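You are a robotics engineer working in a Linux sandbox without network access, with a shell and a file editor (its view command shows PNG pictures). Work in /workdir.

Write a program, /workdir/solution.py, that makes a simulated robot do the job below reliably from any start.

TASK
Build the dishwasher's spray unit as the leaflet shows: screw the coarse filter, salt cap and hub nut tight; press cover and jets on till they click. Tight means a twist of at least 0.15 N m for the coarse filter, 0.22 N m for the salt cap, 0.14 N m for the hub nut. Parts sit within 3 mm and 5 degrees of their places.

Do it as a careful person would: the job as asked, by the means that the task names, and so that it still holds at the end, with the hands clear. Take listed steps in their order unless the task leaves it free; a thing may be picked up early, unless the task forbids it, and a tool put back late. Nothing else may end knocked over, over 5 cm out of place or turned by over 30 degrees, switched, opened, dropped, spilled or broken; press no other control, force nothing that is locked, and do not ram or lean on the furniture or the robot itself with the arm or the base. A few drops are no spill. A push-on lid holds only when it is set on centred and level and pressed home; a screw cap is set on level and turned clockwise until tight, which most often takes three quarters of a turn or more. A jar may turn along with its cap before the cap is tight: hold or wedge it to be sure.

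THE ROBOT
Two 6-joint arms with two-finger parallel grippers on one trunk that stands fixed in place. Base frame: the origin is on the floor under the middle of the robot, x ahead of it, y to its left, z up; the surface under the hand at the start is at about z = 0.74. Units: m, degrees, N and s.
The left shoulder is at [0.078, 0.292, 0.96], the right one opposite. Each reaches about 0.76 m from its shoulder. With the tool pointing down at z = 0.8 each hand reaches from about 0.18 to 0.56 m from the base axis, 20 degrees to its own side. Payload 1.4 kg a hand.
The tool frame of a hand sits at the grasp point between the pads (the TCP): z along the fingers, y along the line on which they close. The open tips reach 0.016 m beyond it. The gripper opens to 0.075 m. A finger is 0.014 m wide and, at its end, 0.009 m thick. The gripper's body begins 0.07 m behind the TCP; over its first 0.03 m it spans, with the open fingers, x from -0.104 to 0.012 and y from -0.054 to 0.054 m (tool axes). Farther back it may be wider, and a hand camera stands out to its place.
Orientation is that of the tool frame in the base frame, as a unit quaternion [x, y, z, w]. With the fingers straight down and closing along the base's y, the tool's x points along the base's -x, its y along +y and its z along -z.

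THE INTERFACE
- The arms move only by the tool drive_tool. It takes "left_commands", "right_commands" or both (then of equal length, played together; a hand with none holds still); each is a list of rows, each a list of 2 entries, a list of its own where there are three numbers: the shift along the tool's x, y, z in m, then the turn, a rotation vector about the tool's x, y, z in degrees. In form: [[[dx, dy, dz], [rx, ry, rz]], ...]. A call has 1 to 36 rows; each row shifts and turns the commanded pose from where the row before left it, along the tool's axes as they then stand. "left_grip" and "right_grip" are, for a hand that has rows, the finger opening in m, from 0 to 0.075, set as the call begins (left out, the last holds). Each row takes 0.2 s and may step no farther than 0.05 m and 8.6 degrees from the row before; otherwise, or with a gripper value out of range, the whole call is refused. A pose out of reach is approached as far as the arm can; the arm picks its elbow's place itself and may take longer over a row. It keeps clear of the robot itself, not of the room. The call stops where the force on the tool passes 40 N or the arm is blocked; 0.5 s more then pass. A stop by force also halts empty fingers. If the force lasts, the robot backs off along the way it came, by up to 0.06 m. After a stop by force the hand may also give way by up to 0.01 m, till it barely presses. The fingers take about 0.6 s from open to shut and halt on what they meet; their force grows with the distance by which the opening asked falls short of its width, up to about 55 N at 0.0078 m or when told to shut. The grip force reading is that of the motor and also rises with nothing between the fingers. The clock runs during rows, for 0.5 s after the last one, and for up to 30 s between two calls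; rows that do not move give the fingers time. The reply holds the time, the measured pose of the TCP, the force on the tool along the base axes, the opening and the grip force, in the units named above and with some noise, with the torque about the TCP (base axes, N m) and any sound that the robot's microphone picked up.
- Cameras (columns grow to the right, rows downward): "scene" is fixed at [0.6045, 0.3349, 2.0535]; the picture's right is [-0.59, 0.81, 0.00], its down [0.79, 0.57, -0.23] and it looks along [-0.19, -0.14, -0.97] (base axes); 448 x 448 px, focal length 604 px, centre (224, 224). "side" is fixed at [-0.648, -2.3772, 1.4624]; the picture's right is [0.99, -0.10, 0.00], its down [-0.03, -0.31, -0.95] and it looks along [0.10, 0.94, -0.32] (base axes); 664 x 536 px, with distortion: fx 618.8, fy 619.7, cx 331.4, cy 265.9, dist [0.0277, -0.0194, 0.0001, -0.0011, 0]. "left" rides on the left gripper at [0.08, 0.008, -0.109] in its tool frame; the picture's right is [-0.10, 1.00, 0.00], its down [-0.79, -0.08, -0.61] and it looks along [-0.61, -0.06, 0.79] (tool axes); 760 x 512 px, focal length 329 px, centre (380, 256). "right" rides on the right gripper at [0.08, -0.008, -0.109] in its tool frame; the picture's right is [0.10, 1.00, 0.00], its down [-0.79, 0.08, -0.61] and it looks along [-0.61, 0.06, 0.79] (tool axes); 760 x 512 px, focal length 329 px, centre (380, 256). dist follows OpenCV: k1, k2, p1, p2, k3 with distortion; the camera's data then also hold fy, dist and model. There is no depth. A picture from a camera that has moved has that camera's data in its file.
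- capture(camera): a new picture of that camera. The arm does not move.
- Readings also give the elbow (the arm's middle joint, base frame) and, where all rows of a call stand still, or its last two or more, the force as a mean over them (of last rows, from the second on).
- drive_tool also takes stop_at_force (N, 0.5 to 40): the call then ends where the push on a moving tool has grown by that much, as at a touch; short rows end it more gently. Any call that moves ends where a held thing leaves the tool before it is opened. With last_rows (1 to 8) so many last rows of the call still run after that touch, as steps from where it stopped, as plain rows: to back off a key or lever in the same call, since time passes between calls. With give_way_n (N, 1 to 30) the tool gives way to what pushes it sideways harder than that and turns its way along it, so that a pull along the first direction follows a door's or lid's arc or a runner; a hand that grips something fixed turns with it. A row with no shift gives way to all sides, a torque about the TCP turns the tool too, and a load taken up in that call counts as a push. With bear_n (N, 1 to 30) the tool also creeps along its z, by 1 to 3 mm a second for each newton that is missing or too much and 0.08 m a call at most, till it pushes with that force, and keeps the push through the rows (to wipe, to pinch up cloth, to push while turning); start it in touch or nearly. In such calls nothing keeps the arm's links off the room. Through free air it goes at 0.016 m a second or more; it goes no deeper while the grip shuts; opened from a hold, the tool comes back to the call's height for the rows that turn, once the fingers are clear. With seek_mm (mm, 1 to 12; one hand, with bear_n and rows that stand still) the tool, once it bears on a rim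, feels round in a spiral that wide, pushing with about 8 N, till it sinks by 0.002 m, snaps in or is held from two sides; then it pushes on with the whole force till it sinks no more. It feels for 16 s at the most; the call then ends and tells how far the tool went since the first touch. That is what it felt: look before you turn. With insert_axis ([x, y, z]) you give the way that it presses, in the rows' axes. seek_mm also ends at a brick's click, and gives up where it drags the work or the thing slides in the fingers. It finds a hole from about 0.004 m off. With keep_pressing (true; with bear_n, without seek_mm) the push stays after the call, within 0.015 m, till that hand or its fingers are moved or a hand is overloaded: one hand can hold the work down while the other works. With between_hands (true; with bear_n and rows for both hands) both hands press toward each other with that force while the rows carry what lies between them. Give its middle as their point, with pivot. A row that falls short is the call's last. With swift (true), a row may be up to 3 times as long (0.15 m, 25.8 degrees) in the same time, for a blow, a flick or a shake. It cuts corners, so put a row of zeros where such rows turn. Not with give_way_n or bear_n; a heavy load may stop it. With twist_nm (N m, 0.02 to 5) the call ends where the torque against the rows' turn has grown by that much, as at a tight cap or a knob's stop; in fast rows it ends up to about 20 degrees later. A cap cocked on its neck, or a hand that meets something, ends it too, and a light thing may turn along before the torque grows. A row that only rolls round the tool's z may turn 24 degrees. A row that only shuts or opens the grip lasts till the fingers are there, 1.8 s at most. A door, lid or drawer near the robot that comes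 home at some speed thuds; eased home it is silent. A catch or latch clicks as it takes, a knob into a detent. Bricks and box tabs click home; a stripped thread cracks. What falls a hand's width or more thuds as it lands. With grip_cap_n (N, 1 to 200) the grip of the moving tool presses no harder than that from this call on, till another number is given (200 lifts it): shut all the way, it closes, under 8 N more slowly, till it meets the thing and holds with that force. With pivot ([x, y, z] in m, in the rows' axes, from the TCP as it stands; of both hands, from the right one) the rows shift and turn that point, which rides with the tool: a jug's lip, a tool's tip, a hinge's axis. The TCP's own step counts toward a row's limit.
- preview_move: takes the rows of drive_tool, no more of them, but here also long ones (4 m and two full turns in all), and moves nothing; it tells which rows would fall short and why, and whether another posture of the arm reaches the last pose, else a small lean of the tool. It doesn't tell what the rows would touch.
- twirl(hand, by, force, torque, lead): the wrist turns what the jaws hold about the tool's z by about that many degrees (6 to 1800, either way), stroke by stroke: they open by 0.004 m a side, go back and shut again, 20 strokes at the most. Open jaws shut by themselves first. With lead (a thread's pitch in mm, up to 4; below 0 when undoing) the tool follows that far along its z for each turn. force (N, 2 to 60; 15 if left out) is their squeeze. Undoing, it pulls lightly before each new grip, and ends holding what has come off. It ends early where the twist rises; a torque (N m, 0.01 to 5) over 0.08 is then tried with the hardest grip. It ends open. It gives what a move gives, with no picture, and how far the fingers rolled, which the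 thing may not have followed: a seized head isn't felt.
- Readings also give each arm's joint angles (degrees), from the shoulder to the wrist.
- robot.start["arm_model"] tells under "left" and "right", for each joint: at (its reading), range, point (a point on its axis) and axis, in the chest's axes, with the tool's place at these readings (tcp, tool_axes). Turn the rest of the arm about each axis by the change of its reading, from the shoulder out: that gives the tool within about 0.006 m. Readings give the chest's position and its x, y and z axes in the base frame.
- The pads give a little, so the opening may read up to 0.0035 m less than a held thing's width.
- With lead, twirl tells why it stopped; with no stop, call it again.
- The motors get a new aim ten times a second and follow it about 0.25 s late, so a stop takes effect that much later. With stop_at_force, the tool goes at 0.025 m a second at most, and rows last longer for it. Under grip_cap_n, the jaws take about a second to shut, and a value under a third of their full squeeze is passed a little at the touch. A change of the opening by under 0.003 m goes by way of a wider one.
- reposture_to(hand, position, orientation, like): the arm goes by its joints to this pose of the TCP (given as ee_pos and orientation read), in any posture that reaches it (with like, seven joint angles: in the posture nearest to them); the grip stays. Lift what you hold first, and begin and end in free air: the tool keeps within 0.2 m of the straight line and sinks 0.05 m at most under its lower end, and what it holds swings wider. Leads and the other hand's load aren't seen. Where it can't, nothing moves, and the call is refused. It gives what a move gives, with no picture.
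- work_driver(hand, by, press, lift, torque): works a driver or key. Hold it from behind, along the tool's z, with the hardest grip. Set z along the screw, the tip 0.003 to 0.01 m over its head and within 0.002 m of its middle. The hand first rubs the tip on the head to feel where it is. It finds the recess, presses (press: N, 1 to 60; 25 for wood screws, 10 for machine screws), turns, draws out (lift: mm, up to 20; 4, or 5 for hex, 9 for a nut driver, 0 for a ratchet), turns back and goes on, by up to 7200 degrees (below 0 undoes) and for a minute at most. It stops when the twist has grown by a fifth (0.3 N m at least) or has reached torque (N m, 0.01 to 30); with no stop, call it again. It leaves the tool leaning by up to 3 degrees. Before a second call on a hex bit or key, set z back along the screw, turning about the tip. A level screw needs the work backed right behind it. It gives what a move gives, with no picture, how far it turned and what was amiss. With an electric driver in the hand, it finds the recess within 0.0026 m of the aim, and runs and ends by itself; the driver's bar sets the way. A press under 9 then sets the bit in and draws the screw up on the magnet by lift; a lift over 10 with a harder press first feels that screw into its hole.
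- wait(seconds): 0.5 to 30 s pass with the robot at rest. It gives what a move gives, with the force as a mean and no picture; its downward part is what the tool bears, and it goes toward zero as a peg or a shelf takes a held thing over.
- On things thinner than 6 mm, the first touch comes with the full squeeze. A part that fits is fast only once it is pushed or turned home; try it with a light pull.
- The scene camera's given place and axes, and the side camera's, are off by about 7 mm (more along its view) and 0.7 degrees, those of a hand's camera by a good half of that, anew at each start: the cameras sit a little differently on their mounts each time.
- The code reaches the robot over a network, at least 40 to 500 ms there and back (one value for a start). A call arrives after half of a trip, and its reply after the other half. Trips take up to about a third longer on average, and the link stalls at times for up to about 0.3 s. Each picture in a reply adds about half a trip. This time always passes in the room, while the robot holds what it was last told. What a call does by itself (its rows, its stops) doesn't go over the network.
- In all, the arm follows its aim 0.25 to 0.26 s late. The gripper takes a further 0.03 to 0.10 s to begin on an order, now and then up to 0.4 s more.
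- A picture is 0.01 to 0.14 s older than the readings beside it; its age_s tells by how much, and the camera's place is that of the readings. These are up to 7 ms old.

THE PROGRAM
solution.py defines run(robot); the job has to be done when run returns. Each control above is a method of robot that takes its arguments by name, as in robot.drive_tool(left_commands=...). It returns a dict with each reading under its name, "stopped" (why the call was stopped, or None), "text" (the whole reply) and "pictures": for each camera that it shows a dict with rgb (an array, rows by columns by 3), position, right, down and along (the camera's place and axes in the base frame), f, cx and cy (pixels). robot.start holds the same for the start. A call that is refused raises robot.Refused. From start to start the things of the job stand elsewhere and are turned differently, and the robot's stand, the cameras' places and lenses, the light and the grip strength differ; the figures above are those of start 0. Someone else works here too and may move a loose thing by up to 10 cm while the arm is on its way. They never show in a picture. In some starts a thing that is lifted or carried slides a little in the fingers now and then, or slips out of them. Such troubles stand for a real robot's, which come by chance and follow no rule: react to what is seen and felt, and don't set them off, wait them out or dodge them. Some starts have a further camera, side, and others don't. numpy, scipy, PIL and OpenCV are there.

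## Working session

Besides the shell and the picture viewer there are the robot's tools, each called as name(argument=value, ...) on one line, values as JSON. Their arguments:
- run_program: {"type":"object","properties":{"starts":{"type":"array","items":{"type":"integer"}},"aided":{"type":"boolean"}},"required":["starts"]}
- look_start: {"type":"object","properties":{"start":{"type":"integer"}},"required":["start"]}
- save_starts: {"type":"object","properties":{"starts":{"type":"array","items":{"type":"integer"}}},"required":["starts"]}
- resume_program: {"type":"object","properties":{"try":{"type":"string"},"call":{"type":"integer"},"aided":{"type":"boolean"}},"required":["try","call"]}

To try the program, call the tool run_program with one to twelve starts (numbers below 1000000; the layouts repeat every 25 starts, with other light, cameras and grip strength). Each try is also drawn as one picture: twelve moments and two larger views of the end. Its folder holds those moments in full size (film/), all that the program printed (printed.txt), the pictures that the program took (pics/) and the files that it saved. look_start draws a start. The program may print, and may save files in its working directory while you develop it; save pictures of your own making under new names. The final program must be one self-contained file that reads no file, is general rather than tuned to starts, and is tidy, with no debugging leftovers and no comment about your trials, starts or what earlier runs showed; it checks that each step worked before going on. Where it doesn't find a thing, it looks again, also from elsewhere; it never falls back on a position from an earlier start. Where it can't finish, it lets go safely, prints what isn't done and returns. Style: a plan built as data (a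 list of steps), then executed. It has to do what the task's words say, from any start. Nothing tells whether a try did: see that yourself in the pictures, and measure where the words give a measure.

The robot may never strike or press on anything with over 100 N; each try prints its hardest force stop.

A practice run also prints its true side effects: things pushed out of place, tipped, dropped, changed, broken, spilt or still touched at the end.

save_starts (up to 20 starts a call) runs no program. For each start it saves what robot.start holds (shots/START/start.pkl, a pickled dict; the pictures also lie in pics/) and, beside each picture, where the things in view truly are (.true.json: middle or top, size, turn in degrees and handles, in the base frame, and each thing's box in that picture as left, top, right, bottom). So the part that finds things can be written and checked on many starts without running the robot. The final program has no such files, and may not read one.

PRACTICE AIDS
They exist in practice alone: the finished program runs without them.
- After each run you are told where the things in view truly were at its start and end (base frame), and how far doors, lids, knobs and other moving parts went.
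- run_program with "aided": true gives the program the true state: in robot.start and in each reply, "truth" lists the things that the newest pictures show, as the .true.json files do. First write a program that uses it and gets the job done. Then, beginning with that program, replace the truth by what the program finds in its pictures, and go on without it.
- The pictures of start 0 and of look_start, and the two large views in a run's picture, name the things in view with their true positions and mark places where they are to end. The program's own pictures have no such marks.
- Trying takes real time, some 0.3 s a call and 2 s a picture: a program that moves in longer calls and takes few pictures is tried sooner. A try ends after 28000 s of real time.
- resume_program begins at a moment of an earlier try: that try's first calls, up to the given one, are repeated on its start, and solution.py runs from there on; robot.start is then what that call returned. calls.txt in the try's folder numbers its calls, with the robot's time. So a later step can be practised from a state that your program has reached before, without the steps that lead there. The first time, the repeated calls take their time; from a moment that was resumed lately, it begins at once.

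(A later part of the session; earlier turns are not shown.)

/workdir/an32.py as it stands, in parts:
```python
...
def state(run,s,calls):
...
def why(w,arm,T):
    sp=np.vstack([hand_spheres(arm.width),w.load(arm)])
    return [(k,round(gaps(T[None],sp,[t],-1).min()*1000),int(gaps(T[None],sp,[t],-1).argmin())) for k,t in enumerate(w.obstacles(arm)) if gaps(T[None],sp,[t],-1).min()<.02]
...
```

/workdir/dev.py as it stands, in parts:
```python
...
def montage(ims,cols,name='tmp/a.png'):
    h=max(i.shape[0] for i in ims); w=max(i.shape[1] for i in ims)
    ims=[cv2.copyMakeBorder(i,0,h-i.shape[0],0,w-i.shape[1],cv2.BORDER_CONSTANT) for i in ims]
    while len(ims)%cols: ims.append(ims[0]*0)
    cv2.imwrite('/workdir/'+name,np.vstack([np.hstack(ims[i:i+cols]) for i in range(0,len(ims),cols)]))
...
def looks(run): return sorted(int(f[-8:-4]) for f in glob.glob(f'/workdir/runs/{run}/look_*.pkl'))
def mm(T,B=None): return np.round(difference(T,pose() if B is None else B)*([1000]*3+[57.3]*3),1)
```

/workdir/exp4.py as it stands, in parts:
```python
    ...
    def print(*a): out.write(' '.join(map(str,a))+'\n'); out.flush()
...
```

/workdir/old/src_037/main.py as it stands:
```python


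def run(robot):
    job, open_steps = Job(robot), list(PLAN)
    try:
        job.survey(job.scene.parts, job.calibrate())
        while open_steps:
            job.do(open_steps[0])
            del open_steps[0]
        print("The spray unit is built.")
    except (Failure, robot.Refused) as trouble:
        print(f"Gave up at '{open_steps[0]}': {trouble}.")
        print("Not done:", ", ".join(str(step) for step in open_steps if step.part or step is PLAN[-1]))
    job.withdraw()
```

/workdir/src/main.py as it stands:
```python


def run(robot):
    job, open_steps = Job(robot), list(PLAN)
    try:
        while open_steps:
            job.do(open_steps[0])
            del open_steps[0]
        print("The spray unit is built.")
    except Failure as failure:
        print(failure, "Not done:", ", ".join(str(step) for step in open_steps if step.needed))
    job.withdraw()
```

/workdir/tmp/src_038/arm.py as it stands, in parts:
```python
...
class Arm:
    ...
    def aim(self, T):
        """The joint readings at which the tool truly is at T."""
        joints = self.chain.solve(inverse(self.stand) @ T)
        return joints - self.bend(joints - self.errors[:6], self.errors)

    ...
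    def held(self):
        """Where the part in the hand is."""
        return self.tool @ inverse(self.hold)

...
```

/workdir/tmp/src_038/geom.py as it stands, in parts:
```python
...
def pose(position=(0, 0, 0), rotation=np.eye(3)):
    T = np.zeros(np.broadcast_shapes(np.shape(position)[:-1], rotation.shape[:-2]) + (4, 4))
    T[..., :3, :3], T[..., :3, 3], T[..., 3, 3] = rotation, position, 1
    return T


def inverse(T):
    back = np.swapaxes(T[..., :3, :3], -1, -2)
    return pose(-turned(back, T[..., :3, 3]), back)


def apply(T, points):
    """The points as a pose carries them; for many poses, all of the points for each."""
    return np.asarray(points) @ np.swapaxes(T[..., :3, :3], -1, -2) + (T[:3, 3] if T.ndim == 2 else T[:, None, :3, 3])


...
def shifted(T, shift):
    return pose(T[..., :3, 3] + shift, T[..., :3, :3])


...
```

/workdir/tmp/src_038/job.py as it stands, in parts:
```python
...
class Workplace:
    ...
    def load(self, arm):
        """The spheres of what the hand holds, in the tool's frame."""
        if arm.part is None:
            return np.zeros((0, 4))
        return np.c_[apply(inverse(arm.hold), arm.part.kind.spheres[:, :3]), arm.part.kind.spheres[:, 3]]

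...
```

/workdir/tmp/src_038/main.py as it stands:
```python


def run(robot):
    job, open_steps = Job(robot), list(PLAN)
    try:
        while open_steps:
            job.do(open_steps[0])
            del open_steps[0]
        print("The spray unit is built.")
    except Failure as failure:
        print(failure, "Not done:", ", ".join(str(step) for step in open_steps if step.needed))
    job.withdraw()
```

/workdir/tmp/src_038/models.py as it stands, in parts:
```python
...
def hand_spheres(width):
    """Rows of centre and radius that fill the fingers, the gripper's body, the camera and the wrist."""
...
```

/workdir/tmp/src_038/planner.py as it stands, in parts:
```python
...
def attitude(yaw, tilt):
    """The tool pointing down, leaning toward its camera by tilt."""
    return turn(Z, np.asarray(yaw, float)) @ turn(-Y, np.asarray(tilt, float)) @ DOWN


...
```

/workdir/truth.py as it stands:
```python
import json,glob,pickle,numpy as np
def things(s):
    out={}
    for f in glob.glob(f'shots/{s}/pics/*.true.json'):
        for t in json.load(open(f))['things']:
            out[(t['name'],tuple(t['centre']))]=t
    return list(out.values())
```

```bash
cd /workdir; cat > an58.py <<'E'
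from an32 import *
for run,s,c,z in ('038_start135',10,122,.061),('038_start135',10,670,.016),('038_start135',10,824,.016),('038_start131',6,157,.011),('038_start129',4,256,.011),('038_start125',0,207,.009):
    c=max(k for k in looks(run) if k<=c+1)
    w,arm=state(run,s,[k for k in looks(run) if k<=c])
    for a in w.arms:
        if a is not arm: a.joints=a.aim(inverse(w.calibration.tub)@pose((.24,a.side*.365,1.03),attitude(a.side*20,0)))
    T=shifted(arm.tool,(z-arm.held[2,3])*Z); sp=np.vstack([hand_spheres(arm.width),w.load(arm)])
    print(run,c,arm.hand,'held',mm(arm.held)[:3],'tool x',T[:3,0],'z',T[:3,2],'tcp',T[:3,3]*1000,'joints',arm.aim(T))
    for k,g,i in why(w,arm,T): print('   ',k,g,np.round(sp[i]*1000),np.round(apply(T,sp[i,:3])*1000))
    print('   trunk at',apply(w.scene.fixed[3][1],(.1665,.15,.865))*1000)
E
python3 an58.py; ls runs/038_start135/v06[67]* runs/038_start135/v08[0-3]*; python3 -c "
from dev import *
fs=sorted(glob.glob('runs/038_start135/v06[67]*held*')+glob.glob('runs/038_start135/v08[123]*held*')+glob.glob('runs/038_start131/v01[58]*held*')+glob.glob('runs/038_start129/v0256*'))
montage([cv2.putText(cv2.imread(f),f[5:],(4,18),0,.6,(0,0,255),2) for f in fs[:6]],3)"
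```

```text
038_start135 122 right held [-37.8  42.9  77.3] tool x [ 0.96 -0.21 -0.18] z [-0.17  0.04 -0.98] tcp [-36.12  42.38  81.55] joints [ 65.73  51.11  65.09  63.71  79.51 -98.48]
    0 2 [-15.  16.  15.   8.] [-57.  31.  69.]
    13 -2 [ 8.  8. 11.  8.] [-32.  33.  69.]
   trunk at [-143.03   65.49  125.  ]
038_start135 662 left held [173.5   9.3 122.2] tool x [-0.3  -0.94  0.13] z [-0.03 -0.12 -0.99] tcp [136.2   11.23  37.72] joints [17.88 48.09 86.24 46.87 79.95 92.82]
    0 0 [84. 28. 29.  8.] [ 83. -63.  19.]
    1 -2 [-21.  45. -17.   8.] [100.  47.  52.]
    4 13 [ -5.  49. -46.  12.] [92. 37. 83.]
    5 3 [-105.  -20.   -4.    8.] [187. 105.  29.]
    7 -30 [ 5. -4. 15.  8.] [138.   3.  23.]
   trunk at [-142.86   65.    125.  ]
038_start135 825 left held [-109.7  104.4  119.1] tool x [-0.91 -0.4   0.12] z [-0.11 -0.05 -0.99] tcp [-109.11  104.75   89.63] joints [ 20.89   3.39 140.75  42.53  82.25  47.44]
    0 -5 [-31. -24.  62.   8.] [-78.  92.  24.]
    1 9 [-31.  24.  62.   8.] [-98. 136.  24.]
    3 -7 [23. 24. 21.  8.] [-142.  116.   72.]
    4 3 [-25. -24.  15.   8.] [-78.  92.  72.]
    14 0 [-15.   8.  64.   8.] [-106.  115.   24.]
   trunk at [-142.73   65.41  125.  ]
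038_start131 157 left held [-111.2   54.8  123.7] tool x [-0.91 -0.41 -0.  ] z [ 0.  0. -1.] tcp [-111.43   54.89   83.9 ] joints [ 35.67   6.54 137.02  41.28  89.51  61.03]
    0 -3 [-24. -24.  49.   8.] [-80.  43.  35.]
    3 -8 [24. 24. 17.  8.] [-143.   67.   67.]
    4 6 [-24. -24.  17.   8.] [-80.  43.  67.]
    12 20 [-24. -24.  17.   8.] [-80.  43.  67.]
    15 -5 [-8. -8. 65.  8.] [-101.   51.   19.]
   trunk at [-143.     64.65  125.  ]
038_start129 256 left held [-109.9   49.3  120.4] tool x [-0.98 -0.21 -0.  ] z [ 0. -0. -1.] tcp [-109.24   49.64   84.13] joints [ 47.95  11.95 129.23  38.31  87.37  59.19]
    0 -2 [-23. -24.  65.   8.] [-81.  31.  19.]
    3 -3 [25. 24. 17.  8.] [-139.   68.   67.]
    4 8 [-23. -24.  17.   8.] [-82.  31.  67.]
    15 -5 [-7.  8. 65.  8.] [-104.   59.   19.]
   trunk at [-142.95  115.    125.  ]
038_start125 207 left held [-106.9   40.9  119.8] tool x [-0.88  0.4  -0.25] z [ 0.23 -0.1  -0.97] tcp [-108.1    41.2    86.34] joints [ 20.53  -8.23 149.05  23.59  86.69  -4.36]
    0 -8 [-11.  24.  58.   8.] [-75.  53.  33.]
    3 14 [  84.    0. -126.   24.] [-211.   88.  187.]
    4 4 [-19.  24.  27.   8.] [-75.  53.  65.]
    12 17 [-19.  24.  27.   8.] [-75.  53.  65.]
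    14 -7 [ 8.  8. 69.  8.] [-96.  45.  17.]
   trunk at [-193.21  -34.07  125.  ]
runs/038_start135/v0662_at.jpg
runs/038_start135/v0674_held.jpg
runs/038_start135/v0815_at.jpg
runs/038_start135/v0825_held.jpg
runs/038_start135/v0838_held.jpg
```

View /workdir/tmp/a.png

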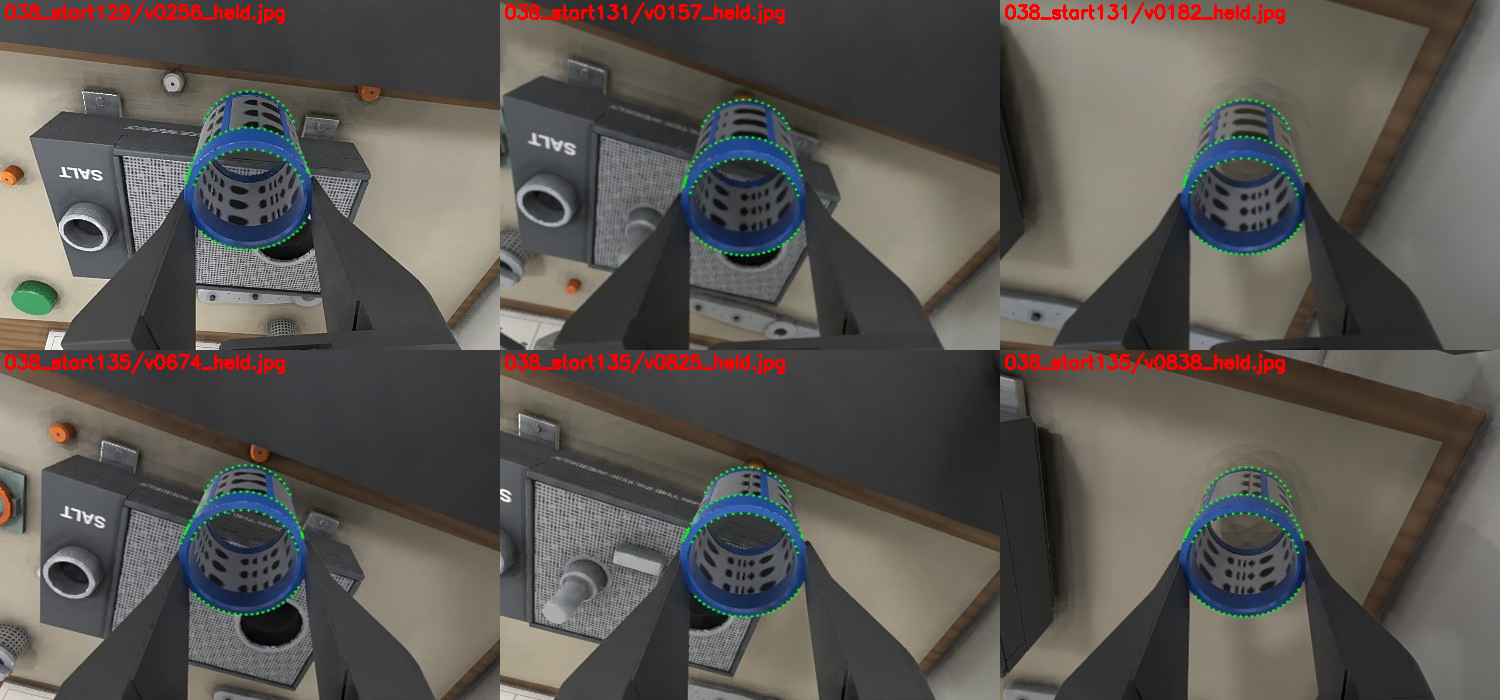

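```bash
cd /workdir; wc -l src/*; cat src/ORDER; cat mk.sh; cat f.sh; ls; ls runs | tail -15
```

```text
     6 src/HEAD
     1 src/ORDER
   290 src/arm.py
    51 src/devhooks.py
    81 src/geom.py
   138 src/job.py
    12 src/main.py
    75 src/models.py
   442 src/mount.py
   155 src/parts.py
   152 src/planner.py
   104 src/shape.py
   301 src/skills.py
   258 src/vision.py
    80 src/world.py
  2146 total
geom shape models parts vision arm world planner job skills mount
#!/bin/bash
# mk.sh [tail.py] : development build
cd /workdir; (for m in $(cat src/ORDER) devhooks; do cat src/$m.py; done; cat src/main.py; echo; echo "_run = run
def run(robot): _run(Counting(robot, robot.start))"; for f in "$@"; do cat $f; done) > solution.py; python3 -m py_compile solution.py
h () { awk -F'[][ ]' -v a=$2 -v b=$3 '$2>=a && $2<=b' runs/$1/notes.txt | sed 's/"stopped in row \([0-9]*\) ([a-z]* hand): the force on the tool changed[^"]*"/F\1/' | sed 's/Grip(width=\([0-9.]*\), height=\([0-9.]\{1,6\}\)[0-9]*.*xy=\(([^)]*)\).*roll=\([-0-9]*\)[^)]*)/w\1 h\2 \3 r\4/' | cut -c1-175; }
g () { h $1 $2 $3 | grep -v "^\[[0-9]* [0-9]*s\] \(survey\|look\)"; }
f () { g $1 $2 $3 | grep -v "^\[[0-9]* [0-9]*s\] \(down\|shut\|lifted\|located\|felt\|turned\|regripped\)"; }
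__pycache__
an1.py
an10.py
an11.py
an12.py
an13.py
an14.py
an15.py
an16.py
an17.py
an18.py
an19.py
an2.py
an20.py
an21.py
an22.py
an23.py
an24.py
an25.py
an26.py
an27.py
an28.py
an29.py
an3.py
an30.py
an31.py
an32.py
an33.py
an34.py
an35.py
an36.py
an37.py
an38.py
an39.py
an4.py
an40.py
an41.py
an42.py
an43.py
an44.py
an45.py
an46.py
an47.py
an48.py
an49.py
an5.py
an50.py
an51.py
an52.py
an53.py
an54.py
an55.py
an56.py
an57.py
an58.py
an6.py
an7.py
an8.py
an9.py
ba0.py
ba1.py
base.py
cal0.py
dev.py
ed.py
exp1.py
exp10.py
exp11.py
exp12.py
exp13.py
exp14.py
exp15.py
exp2.py
exp3.py
exp4.py
exp5.py
exp6.py
exp7.py
exp8.py
exp9.py
f.sh
fin.py
grip0.py
grip1.py
hgt.py
ins.py
kin.py
last.py
lint.py
mk.sh
mont.py
mv.py
nt.sh
old
ov.py
pics
pos.py
refine.py
runs
shape_old.py
shots
sn.py
solution.py
src
start0
stat1.py
stat2.py
stiff0.py
t_arm.py
t_tub.py
tmp
truth.py
vt.py
wp.py
wpa.sh
037_start119
037_start121
037_start123
038_start125
038_start126
038_start128
038_start129
038_start130
038_start131
038_start133
038_start135
038_start141
038_start142
038_start145
038_start147
```

```bash
cd /workdir; cat src/HEAD src/geom.py src/shape.py src/models.py src/parts.py
```

```text
"""Builds the dishwasher's spray unit by working through PLAN.

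Everything is found by fitting edge models to the hand cameras' pictures. The same pictures, with the
tub as a target, calibrate both arms. Each part is looked at before it is gripped, in the hand, and in
its place; a press has to click and a screw has to pass its twist. After a mishap the step is tried again.
"""
import re
from dataclasses import dataclass, replace
from functools import cached_property, lru_cache
from itertools import product

import cv2
import numpy as np
from scipy.optimize import least_squares
from scipy.spatial.transform import Rotation

# ---------------------------------------------------------------- poses (4 x 4 matrices)

X, Y, Z = np.eye(3)


def unit(v):
    return v / (np.linalg.norm(v, axis=-1, keepdims=True) + 1e-12)


def dot(a, b):
    return np.sum(a * b, -1)


def rot(vector):
    """The rotation matrices of rotation vectors in radians."""
    return Rotation.from_rotvec(np.array(vector, float).reshape(-1, 3)).as_matrix().reshape(np.shape(vector) + (3,))


def turn(axis, degrees):
    return rot(axis * np.radians(degrees)[..., None])


def rotvec(matrix):
    return Rotation.from_matrix(matrix).as_rotvec()


def turned(rotation, vector):
    return (rotation @ np.asarray(vector, float)[..., None])[..., 0]


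def angle_about(axis, a, b):
    """The degrees by which a has to turn about the axis to point like b."""
    return np.degrees(np.arctan2(dot(axis, np.cross(a, b)), dot(a, b) - dot(a, axis) * dot(b, axis)))


def pose(position=(0, 0, 0), rotation=np.eye(3)):
    T = np.zeros(np.broadcast_shapes(np.shape(position)[:-1], rotation.shape[:-2]) + (4, 4))
    T[..., :3, :3], T[..., :3, 3], T[..., 3, 3] = rotation, position, 1
    return T


def inverse(T):
    back = np.swapaxes(T[..., :3, :3], -1, -2)
    return pose(-turned(back, T[..., :3, 3]), back)


def apply(T, points):
    """The points as a pose carries them; for many poses, all of the points for each."""
    return np.asarray(points) @ np.swapaxes(T[..., :3, :3], -1, -2) + (T[:3, 3] if T.ndim == 2 else T[:, None, :3, 3])


def nudged(T, step):
    """T shifted by step[:3] and turned about its own origin by step[3:], along the outer axes."""
    return pose(T[..., :3, 3] + step[..., :3], rot(step[..., 3:]) @ T[..., :3, :3])


def difference(A, B):
    """The step that nudges B into A."""
    return np.concatenate([A[..., :3, 3] - B[..., :3, 3], rotvec(A[..., :3, :3] @ np.swapaxes(B[..., :3, :3], -1, -2))], -1)


def shifted(T, shift):
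    return pose(T[..., :3, 3] + shift, T[..., :3, :3])


def heading(T):
    return np.degrees(np.arctan2(T[1, 0], T[0, 0]))


def wrap(degrees, period=360.0):
    return (degrees + period / 2) % period - period / 2


# ---------------------------------------------------------------- shapes of things

# A cue weighs lightness, red against green and yellow against blue so that a thing stands out from its ground.
ANY, LIGHT, DARK, GREY = (0, 0, 0), (1, 0, 0), (-1, 0, 0), (0, -0.5, -2)


class Shape:
    """A thing as a camera sees it: points along its edges, and solids that hide what lies behind.

    An edge point has a tangent, the normals of its two faces, the radius of its rounding and a cue. It
    counts where it is part of the outline or, if it is a crease, wherever one of its faces is seen.
    """

    def __init__(self, boxes=(), tubes=()):
        self.edges = np.zeros((0, 17))
        self.boxes, self.tubes = [np.array(box) for box in boxes], list(tubes)

    @cached_property
    def bounds(self):
        corners = np.vstack(self.boxes + [[(x - r, y - r, low), (x + r, y + r, high)] for x, y, _, r, low, high in self.tubes] + [self.edges[:, :3]])
        return np.array([corners.min(0), corners.max(0)])

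    def edge(self, points, tangent, one, other, bevel=0.0, cue=ANY, crease=False):
        rows = np.zeros((len(points), 17))
        rows[:, 0:3] = points - bevel * (np.asarray(one) + other)
        rows[:, 3:6], rows[:, 6:9], rows[:, 9:12], rows[:, 12:] = tangent, one, other, (bevel, crease, *cue)
        self.edges = np.vstack([self.edges, rows])

    def circle(self, centre, radius, face=1, hole=False, count=48, **look):
        """The upper (face 1) or lower (face -1) rim of an upright cylinder or hole."""
        angles = (np.arange(count) + 0.5) * 2 * np.pi / count
        out = np.c_[np.cos(angles), np.sin(angles), np.zeros(count)]
        self.edge(centre + radius * out, np.cross(Z, out), face * Z, -out if hole else out, **look)

    def line(self, start, end, one, other, count=20, **look):
        start, end = np.array(start), np.array(end)
        self.edge(start + np.linspace(0.06, 0.94, count)[:, None] * (end - start), unit(end - start), one, other, **look)

    def cylinder(self, radius, low, high, xy=(0, 0), bore=0.0, bevel=0.0005, cue=ANY, count=48, foot=True):
        self.circle((*xy, high), radius, count=count, bevel=bevel, cue=cue)
        if foot:
            self.circle((*xy, low), radius, face=-1, count=count, bevel=bevel, cue=cue)
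        heights = np.linspace(low, high, 3 + min(10, int(count * (high - low) / (6 * radius))))[1:-1]
        for side in (1, -1):
            self.edge([(*xy, z) for z in heights], side * Z, np.zeros(3), np.zeros(3), bevel=radius, cue=cue)
        self.tubes.append((*xy, bore, radius, low, high))
        return self

    def block(self, low, high, count=10, **look):
        corners = np.array([low, high])
        for a, b, c in ((0, 1, 2), (1, 2, 0), (2, 0, 1)):
            for i, j in ((0, 0), (0, 1), (1, 0), (1, 1)):
                ends = corners.copy()
                ends[:, b], ends[:, c] = corners[i, b], corners[j, c]
                self.line(*ends, (2 * i - 1) * np.eye(3)[b], (2 * j - 1) * np.eye(3)[c],
                          count=int(count * np.ptp(ends[:, a]) / np.ptp(corners, axis=0).max() + 0.5), **look)
        self.boxes.append(corners)

    def outline(self, eye):
        """The edge points as they lie for an eye there, the way out of the thing at each, and which of them show."""
        core, tangent, one, other = np.hsplit(self.edges[:, :12], 4)
        bevel = self.edges[:, 12:13]
        ray = core - eye
        across = ray - np.sum(ray * tangent, 1, keepdims=True) * tangent
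        out = unit(np.cross(tangent, ray))
        flank = ~one.any(1)
        fronts = (np.sum(one * ray, 1) < 0).astype(int) + (np.sum(other * ray, 1) < 0)
        creased = (fronts == 2) & (self.edges[:, 13] > 0)
        out *= np.where(flank | (np.sum(out * np.where(creased[:, None], other, one + other), 1) > 0), 1, -1)[:, None]
        sine = np.clip(bevel / (np.linalg.norm(across, axis=1, keepdims=True) + 1e-9), 0, 0.99)
        lean = np.where(creased[:, None], unit(one + other), out * np.sqrt(1 - sine ** 2) - unit(across) * sine)
        return core + bevel * lean, out, flank | (fronts == 1) | creased

    def hides(self, eye, points, margin=0.0):
        """Which of the points the thing's solids hide from the eye."""
        ray = points - eye
        ray = np.where(np.abs(ray) < 1e-9, 1e-9, ray)
        hidden = np.zeros(len(points), bool)
        for low, high in self.boxes:
            a, b = (low - margin - eye) / ray, (high + margin - eye) / ray
            hidden |= np.maximum(np.minimum(a, b).max(1), 0) < np.minimum(np.maximum(a, b).min(1), 1)
        for x, y, bore, radius, low, high in self.tubes:
            a, b = (low - margin - eye[2]) / ray[:, 2], (high + margin - eye[2]) / ray[:, 2]
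            enter, leave = np.maximum(np.minimum(a, b), 0), np.minimum(np.maximum(a, b), 1)
            offset, flat = eye[:2] - (x, y), ray[:, :2]
            nearest = np.clip(-(flat @ offset) / np.sum(flat * flat, 1), enter, leave)
            near, first, last = (np.linalg.norm(offset + t[:, None] * flat, axis=1) for t in (nearest, enter, leave))
            hidden |= (enter < leave) & (near < radius + margin) & (np.maximum(first, last) > bore - margin)
        return hidden

    def distance(self, points):
        """How far each point lies outside the thing's solids."""
        points, nearest = np.ascontiguousarray(points.T), np.inf
        for low, high in self.boxes:
            beyond = np.maximum(low[:, None] - points, points - high[:, None])
            nearest = np.minimum(nearest, np.sqrt(np.sum(np.maximum(beyond, 0) ** 2, 0)) + np.minimum(beyond.max(0), 0))
        for x, y, _, radius, low, high in self.tubes:
            side = np.sqrt((points[0] - x) ** 2 + (points[1] - y) ** 2) - radius
            end = np.maximum(low - points[2], points[2] - high)
            outside = np.sqrt(np.maximum(side, 0) ** 2 + np.maximum(end, 0) ** 2)
            nearest = np.minimum(nearest, outside + np.minimum(np.maximum(side, end), 0))
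        return nearest


# The tub's frame stands on the bench under the post, with y toward the sump. Each part's frame is under its middle.
BENCH = 0.74
NECK, SUMP, DRAIN = (0, -0.078), (0, 0.095), (-0.036, 0.040)
BELLY, FLOOR, DECK, RIM, NECK_TOP, SHOULDER, POST_TOP = 0.020, 0.056, 0.075, 0.0815, 0.0935, 0.098, 0.132
PEGS = (0.130, 0.072)


def tub_shape():
    shape, side, near, step, far = Shape(), 0.075, -0.110, -0.050, 0.150
    for s in (1, -1):
        shape.line((s * side, near, DECK), (s * side, step - 0.003, DECK), Z, s * X, 12, cue=DARK)
        shape.line((s * side, step, RIM), (s * side, far, RIM), Z, s * X, 36, cue=DARK, bevel=0.0027)
        shape.line((s * side, near, BELLY), (s * side, near, DECK), -Y, s * X, 6, cue=DARK)
        shape.boxes.append(np.sort([(s * 0.0735, step, BELLY), (s * 0.067, far - 0.0015, RIM - 0.0015)], axis=0))
    shape.line((-side, near, DECK), (side, near, DECK), Z, -Y, 28, cue=DARK)
    shape.line((-side, far, RIM), (side, far, RIM), Z, Y, 28, cue=DARK, bevel=0.0027)
    shape.boxes += [np.array(box) for box in (
        ((-side, near, BELLY), (side, step, DECK)), ((-side, step, BELLY), (side, far, FLOOR)),
        ((-0.0735, step, BELLY), (0.0735, step + 0.008, RIM - 0.0015)),
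        ((-0.0735, far - 0.008, BELLY), (0.0735, far - 0.0015, RIM - 0.0015)))]
    shape.cylinder(0.0201, DECK, NECK_TOP, NECK, bevel=0.0017, cue=LIGHT, foot=False)
    shape.circle((*NECK, NECK_TOP), 0.016, hole=True, crease=True, cue=LIGHT)
    shape.cylinder(0.014, FLOOR, SHOULDER, bevel=0.0015, cue=LIGHT, foot=False, count=32)
    shape.cylinder(0.009, SHOULDER - 0.003, POST_TOP, bevel=0.0007, cue=LIGHT, foot=False, count=32)
    shape.circle((*SUMP, FLOOR), 0.0284, hole=True, crease=True, cue=LIGHT)
    shape.circle((*DRAIN, FLOOR), 0.0095, hole=True, crease=True, cue=LIGHT, count=24)
    return shape


TIP = 0.016   # from the grasp point to the fingertips
# One finger's outline as its own camera sees it, in the tool's frame with the fingers shut.
FINGER = np.array([(-44.0, 1.65, -28), (-7.8, -0.2, 15), (4.7, 0.1, 16.3), (5.6, 2.6, 16), (5.7, 7.3, -11.3), (6.4, 22.8, -50)]) / 1000


def finger_corners(width, side):
    return (FINGER + (0, width / 2, 0)) * (1, side, 1)


def fingers_shape(width):
    shape = Shape()
    for side in (1, -1):
        corners = finger_corners(width, side)
        for start, end, count in zip(corners, corners[1:], (13, 4, 1, 8, 12)):
            points = start + np.arange(1, count + 1)[:, None] / (count + 2 if count > 12 else count + 1) * (end - start)
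            shape.edge(points, side * unit(end - start), np.zeros(3), np.zeros(3), cue=DARK)
    return shape


def hand_spheres(width):
    """Rows of centre and radius that fill the fingers, the gripper's body, the camera and the wrist."""
    finger = [(x, r, z, r) for z, r, xs in (
        (10.5, 4.5, (-7, -2.5, 2.5)), (3, 4.7, (-17, -7, 2.3)), (-6, 5.5, (-29, -14, 1.5)),
        (-17, 8, (-41, -21, -1)), (-30, 10.5, (-57, -39, -21, -3)), (-46, 12, (-75, -52, -28, -5))) for x in xs]
    edge = [(2.5, y, z, 4) for y, z in ((12, -23), (15.5, -36), (18.5, -47), (21, -58))]
    finger = np.array(finger + edge) + (0, 500 * width, 0, 0)
    body = [(x, y, -74, 17) for x in np.linspace(-91, -1, 5) for y in np.linspace(-41, 41, 4)]
    behind = [(82, -10, -104, 20), (82, 10, -104, 20), (84, 0, -126, 24), (40, 0, -125, 24), (-44, 0, -135, 64), (-44, 0, -195, 60), (-44, 0, -255, 60)]
    return np.vstack([finger, finger * (1, -1, 1, 1), body, behind]) / 1000


TUB = tub_shape()
HAND = Shape([((-0.11, -0.06, -0.3), (0.1, 0.06, -0.05)), ((-0.07, -0.045, -0.05), (0.01, 0.045, TIP))])   # as the other hand must avoid it
# What else stands around the tub: its feet and hose, the wall, the next kit, and the leaflet, which leans away.
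FIXTURES = Shape(
    boxes=[((-0.101, -0.102, 0), (0.101, -0.076, 0.007)), ((-0.101, 0.114, 0), (-0.05, 0.141, 0.007)), ((0.05, 0.114, 0), (0.101, 0.141, 0.007)),
           ((0.07, 0.049, 0.024), (0.100, 0.071, 0.046)), ((-1, 0.402, 0), (0.6, 0.5, 1)), ((0.008, -0.495, 0), (0.108, -0.425, 0.08)),
           ((-0.2, -0.9, 0), (0.3, -0.475, 0.08)), ((0.125, -0.5, 0), (0.225, -0.43, 0.02))],
    tubes=[(-0.05, -0.41, 0, 0.021, 0, 0.05)])
LEAFLET = Shape(boxes=[((0, -0.22, -0.05), (0.3, 0.27, 0.33))]), pose((0.280, 0, 0), turn(Y, 34.0))
BENCH_EDGE = -0.131   # along x
AREA = (-0.19, -0.46), (0.30, 0.40)
# The robot's trunk in its base frame: a slab, a mast and the feet of both arms.
TRUNK = Shape(boxes=[((-0.08, -0.43, 0.795), (0.1665, 0.43, 0.865))], tubes=[(x, y, 0, 0.055, 0.86, 1.2) for x, y in ((0, 0), (0.06, 0.3), (0.06, -0.3))])


# ---------------------------------------------------------------- the parts

RED, ORANGE, YELLOW, GREEN, BLUE = (0, 1, 0), (0, 0.5, 0.5), (0, 0, 0.9), (0, -1, 0), (0, -0.3, -0.8)
STEEL = (0.35, -0.4, -1.8)


def knob_shape(radius, height, bevel, cue):
    return Shape().cylinder(radius, 0, height, bevel=bevel, cue=cue)


def ring_shape(radius, bore, height, cue):
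    shape = Shape().cylinder(radius, 0, height, bore=bore, cue=cue)
    shape.circle((0, 0, height), bore, hole=True, cue=cue)
    shape.circle((0, 0, 0), bore, hole=True, face=-1, cue=cue)
    return shape


CUP, CUP_BORE = "fine filter", 0.0247   # it is open at both ends


def fine_filter_shape():
    shape = Shape().cylinder(0.0282, 0.052, 0.0657, bore=CUP_BORE, bevel=0.0001, cue=BLUE, count=64)
    shape.circle((0, 0, 0.0657), CUP_BORE, hole=True, cue=BLUE)
    shape.circle((0, 0, 0), 0.0282, face=-1, cue=BLUE)
    shape.tubes.append((0, 0, 0.024, 0.0275, 0, 0.052))
    return shape


def coarse_filter_shape():
    shape = Shape().cylinder(0.0281, 0.040, 0.045, cue=STEEL, count=64).cylinder(0.0224, 0, 0.040, count=32)
    shape.circle((0, 0, 0.045), 0.0181, hole=True, crease=True, cue=LIGHT, count=32)
    shape.block((-0.0246, -0.006, 0.045), (0.0246, 0.006, 0.0557), count=16, bevel=0.0012)
    return shape


PLATE_HOLES, PLATE_HANDLE = ((-0.0452, 0.0292), (0.0502, 0.0152)), np.array([(-0.0072, -0.0424, 0.003), (0.031, -0.0292, 0.0187)])


def plate_shape():
    shape = Shape()
    shape.block((-0.0932, -0.0682, 0), (0.0932, 0.0682, 0.003), count=40, cue=GREY)
    shape.boxes.clear()
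    for x, radius in PLATE_HOLES:
        shape.circle((x, 0, 0.003), radius, hole=True, crease=True, cue=STEEL)
    shape.block(*PLATE_HANDLE, count=10, bevel=0.001)
    shape.boxes.append(np.array([(-0.093, -0.068, 0), (0.093, 0.068, 0.002)]))
    return shape


BLADE = ((0.022, 0.0503, 0.140), (0.0186, 0.0208, 0.0126))
BLADE_TOP, HUB_TOP, PEG_TOP = 0.013, 0.016, 0.018


def spray_arm_shape():
    shape = Shape().cylinder(0.023, 0, HUB_TOP, bore=0.0094, bevel=0.002)
    shape.circle((0, 0, HUB_TOP), 0.0094, hole=True, crease=True, cue=LIGHT, count=32)
    for end in (1, -1):
        for peg in PEGS:
            shape.cylinder(0.00385, BLADE_TOP, PEG_TOP, (end * peg, 0), bevel=0.0003, cue=DARK, count=12)
        for side, (height, face) in product((1, -1), ((BLADE_TOP, Z), (0.003, -Z))):
            corners = np.c_[np.transpose(BLADE) * (end, side), [height] * 3]
            for a, b, count in zip(corners, corners[1:], (5, 18)):
                shape.line(a, b, face, unit(np.cross(b - a, Z)) * -end * side, count, bevel=0.001)
        shape.line((end * 0.1492, -0.004, BLADE_TOP), (end * 0.1492, 0.004, BLADE_TOP), Z, end * X, 3, bevel=0.001)
    shape.boxes += [np.array([(-x, -y, 0.003), (x, y, BLADE_TOP - 0.001)]) for x, y in ((0.148, 0.011), (0.105, 0.015), (0.075, 0.018))]
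    return shape


REST_TOP = 0.014


def rest_shape():
    shape = Shape()
    shape.block((-0.062, -0.032, 0), (0.062, 0.032, 0.004), count=24, cue=STEEL)
    shape.boxes.append(np.array([(-0.059, -0.009, 0), (0.059, 0.009, REST_TOP)]))
    return shape


@dataclass(frozen=True)
class Grip:
    """The fingers close on this width, over a point of the part and with their tips at a height above its foot."""
    width: float
    height: float
    yaws: tuple = ()      # of the tool against the part; none if any will do
    xy: tuple = (0, 0)
    mounts: bool = True   # False if it only serves to fetch the part
    risk: float = 0       # its cost against the plainest grip
    roll: float = 0       # by which the fingers' line slopes till the part has lined up with them
    spare: float = 0.007  # by which the fingers open wider, at the least

    @property
    def opening(self):
        return self.width + max(self.spare, 0.18 * self.width)


@dataclass(frozen=True)
class Kind:
    name: str
    shape: Shape
    paint: tuple      # red against green, yellow against blue, and the tolerance, as shares of the brightness
    face: float       # the height of what is seen from above
    grips: tuple      # the plainest first
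    period: int = 0   # the turn after which the part looks the same; 0 if it is round

    @cached_property
    def radius(self):
        return np.hypot(*self.shape.outline(100 * Z)[0][:, :2].T).max()

    @cached_property
    def fetch_grips(self):
        """All grips; for a round part also those off its middle, those at its top, and those with one finger higher than the other."""
        plain, grips = self.grips[-1], list(self.grips)
        if plain.yaws:
            return grips
        heights = [plain.height] + [self.face - 0.007] * bool(self.face > plain.height + 0.011)
        for height, (aside, risk) in product(heights, ((0, 0), (0.003, 3), (-0.003, 5), (-0.005 - self.radius / 5, 14))):
            if aside or height > plain.height:
                grips.append(replace(plain, height=height, xy=(aside, 0), risk=plain.risk + risk + 5 * (height > plain.height)))
        for roll in 7, -7, 15, -15, 23, -23:
            sine = abs(np.sin(np.radians(roll)))
            low, high = 0.001 + (plain.opening / 2 + 0.004) * sine, self.face - 0.0045 - plain.width / 2 * sine
            if low <= high:
                grips.append(replace(plain, height=float(np.clip(plain.height, low, high)), roll=roll, risk=3 + abs(roll) / 2))
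        return grips

    @cached_property
    def spheres(self):
        """Rows of centre and radius that roughly fill the part."""
        step = min(0.008, self.radius / 2)
        across = np.arange(-int(self.radius / step), int(self.radius / step) + 1)[::1 if self.radius < 0.02 else 2] * step
        grid = np.stack(np.meshgrid(across, across, np.arange(step, 0.07, 2 * step)), -1).reshape(-1, 3)
        grid = grid[self.shape.distance(grid) < step * 0.9]
        return np.c_[grid, np.full(len(grid), step)]


WHITE_PAINT, STEEL_PAINT, ORANGE_PAINT, BLUE_PAINT = (-0.004, -0.009, 0.07), (-0.012, -0.026, 0.036), (0.22, 0.24, 0.1), (-0.10, -0.26, 0.1)
ACROSS, ALONG = (0, 180), (90, 270, 70, 110, 250, 290)
BLADE_GRIPS = tuple(grip for end in (1, -1) for grip in (
    Grip(0.0077, BLADE_TOP + 0.0005, ALONG, (end * PEGS[1], 0), False, 5), Grip(0.0275, 0.003, ACROSS, (end * 0.13, 0), False, 10)))
KINDS = {kind.name: kind for kind in (
    Kind("mesh plate", plate_shape(), STEEL_PAINT, 0.003, (Grip(0.012, 0.005, ACROSS, (0.010, -0.036)), Grip(0.038, 0.005, (90, 270), (0.012, -0.036), risk=3)), 360),
    Kind("spray arm", spray_arm_shape(), STEEL_PAINT, BLADE_TOP, (Grip(0.046, 0.004, ACROSS), *BLADE_GRIPS), 180),
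    Kind("washer rest", rest_shape(), (-0.038, -0.003, 0.036), 0.004, (), 180),
    Kind("fine filter", fine_filter_shape(), BLUE_PAINT, 0.066, (Grip(0.056, 0.057),)),
    Kind("coarse filter", coarse_filter_shape(), STEEL_PAINT, 0.046, (Grip(0.012, 0.0475, ACROSS), Grip(0.056, 0.034, mounts=False, risk=3)), 180),
    Kind("salt cap", knob_shape(0.026, 0.020, 0.0024, GREEN), (-0.26, 0.03, 0.1), 0.020, (Grip(0.052, 0.005),)),
    Kind("salt seal", ring_shape(0.026, 0.021, 0.005, ORANGE), ORANGE_PAINT, 0.005, (Grip(0.052, 0.0005),)),
    Kind("bearing washer", ring_shape(0.017, 0.010, 0.006, YELLOW), (0.065, 0.28, 0.09), 0.006, (Grip(0.034, 0.0005),)),
    Kind("hub nut", knob_shape(0.0165, 0.018, 0.0024, BLUE), BLUE_PAINT, 0.018, (Grip(0.033, 0.004),)),
    Kind("pump cover", knob_shape(0.016, 0.016, 0.0018, ANY), WHITE_PAINT, 0.016, (Grip(0.032, 0.004),)),
    Kind("drain valve", knob_shape(0.009, 0.022, 0.002, RED), (0.37, 0.21, 0.08), 0.022, (Grip(0.018, 0.014),)),
    Kind("orange jet", knob_shape(0.008, 0.016, 0.0018, ORANGE), ORANGE_PAINT, 0.016, (Grip(0.016, 0.004),)),
    Kind("white jet", knob_shape(0.008, 0.013, 0.0015, ANY), WHITE_PAINT, 0.013, (Grip(0.016, 0.003),)))}
```

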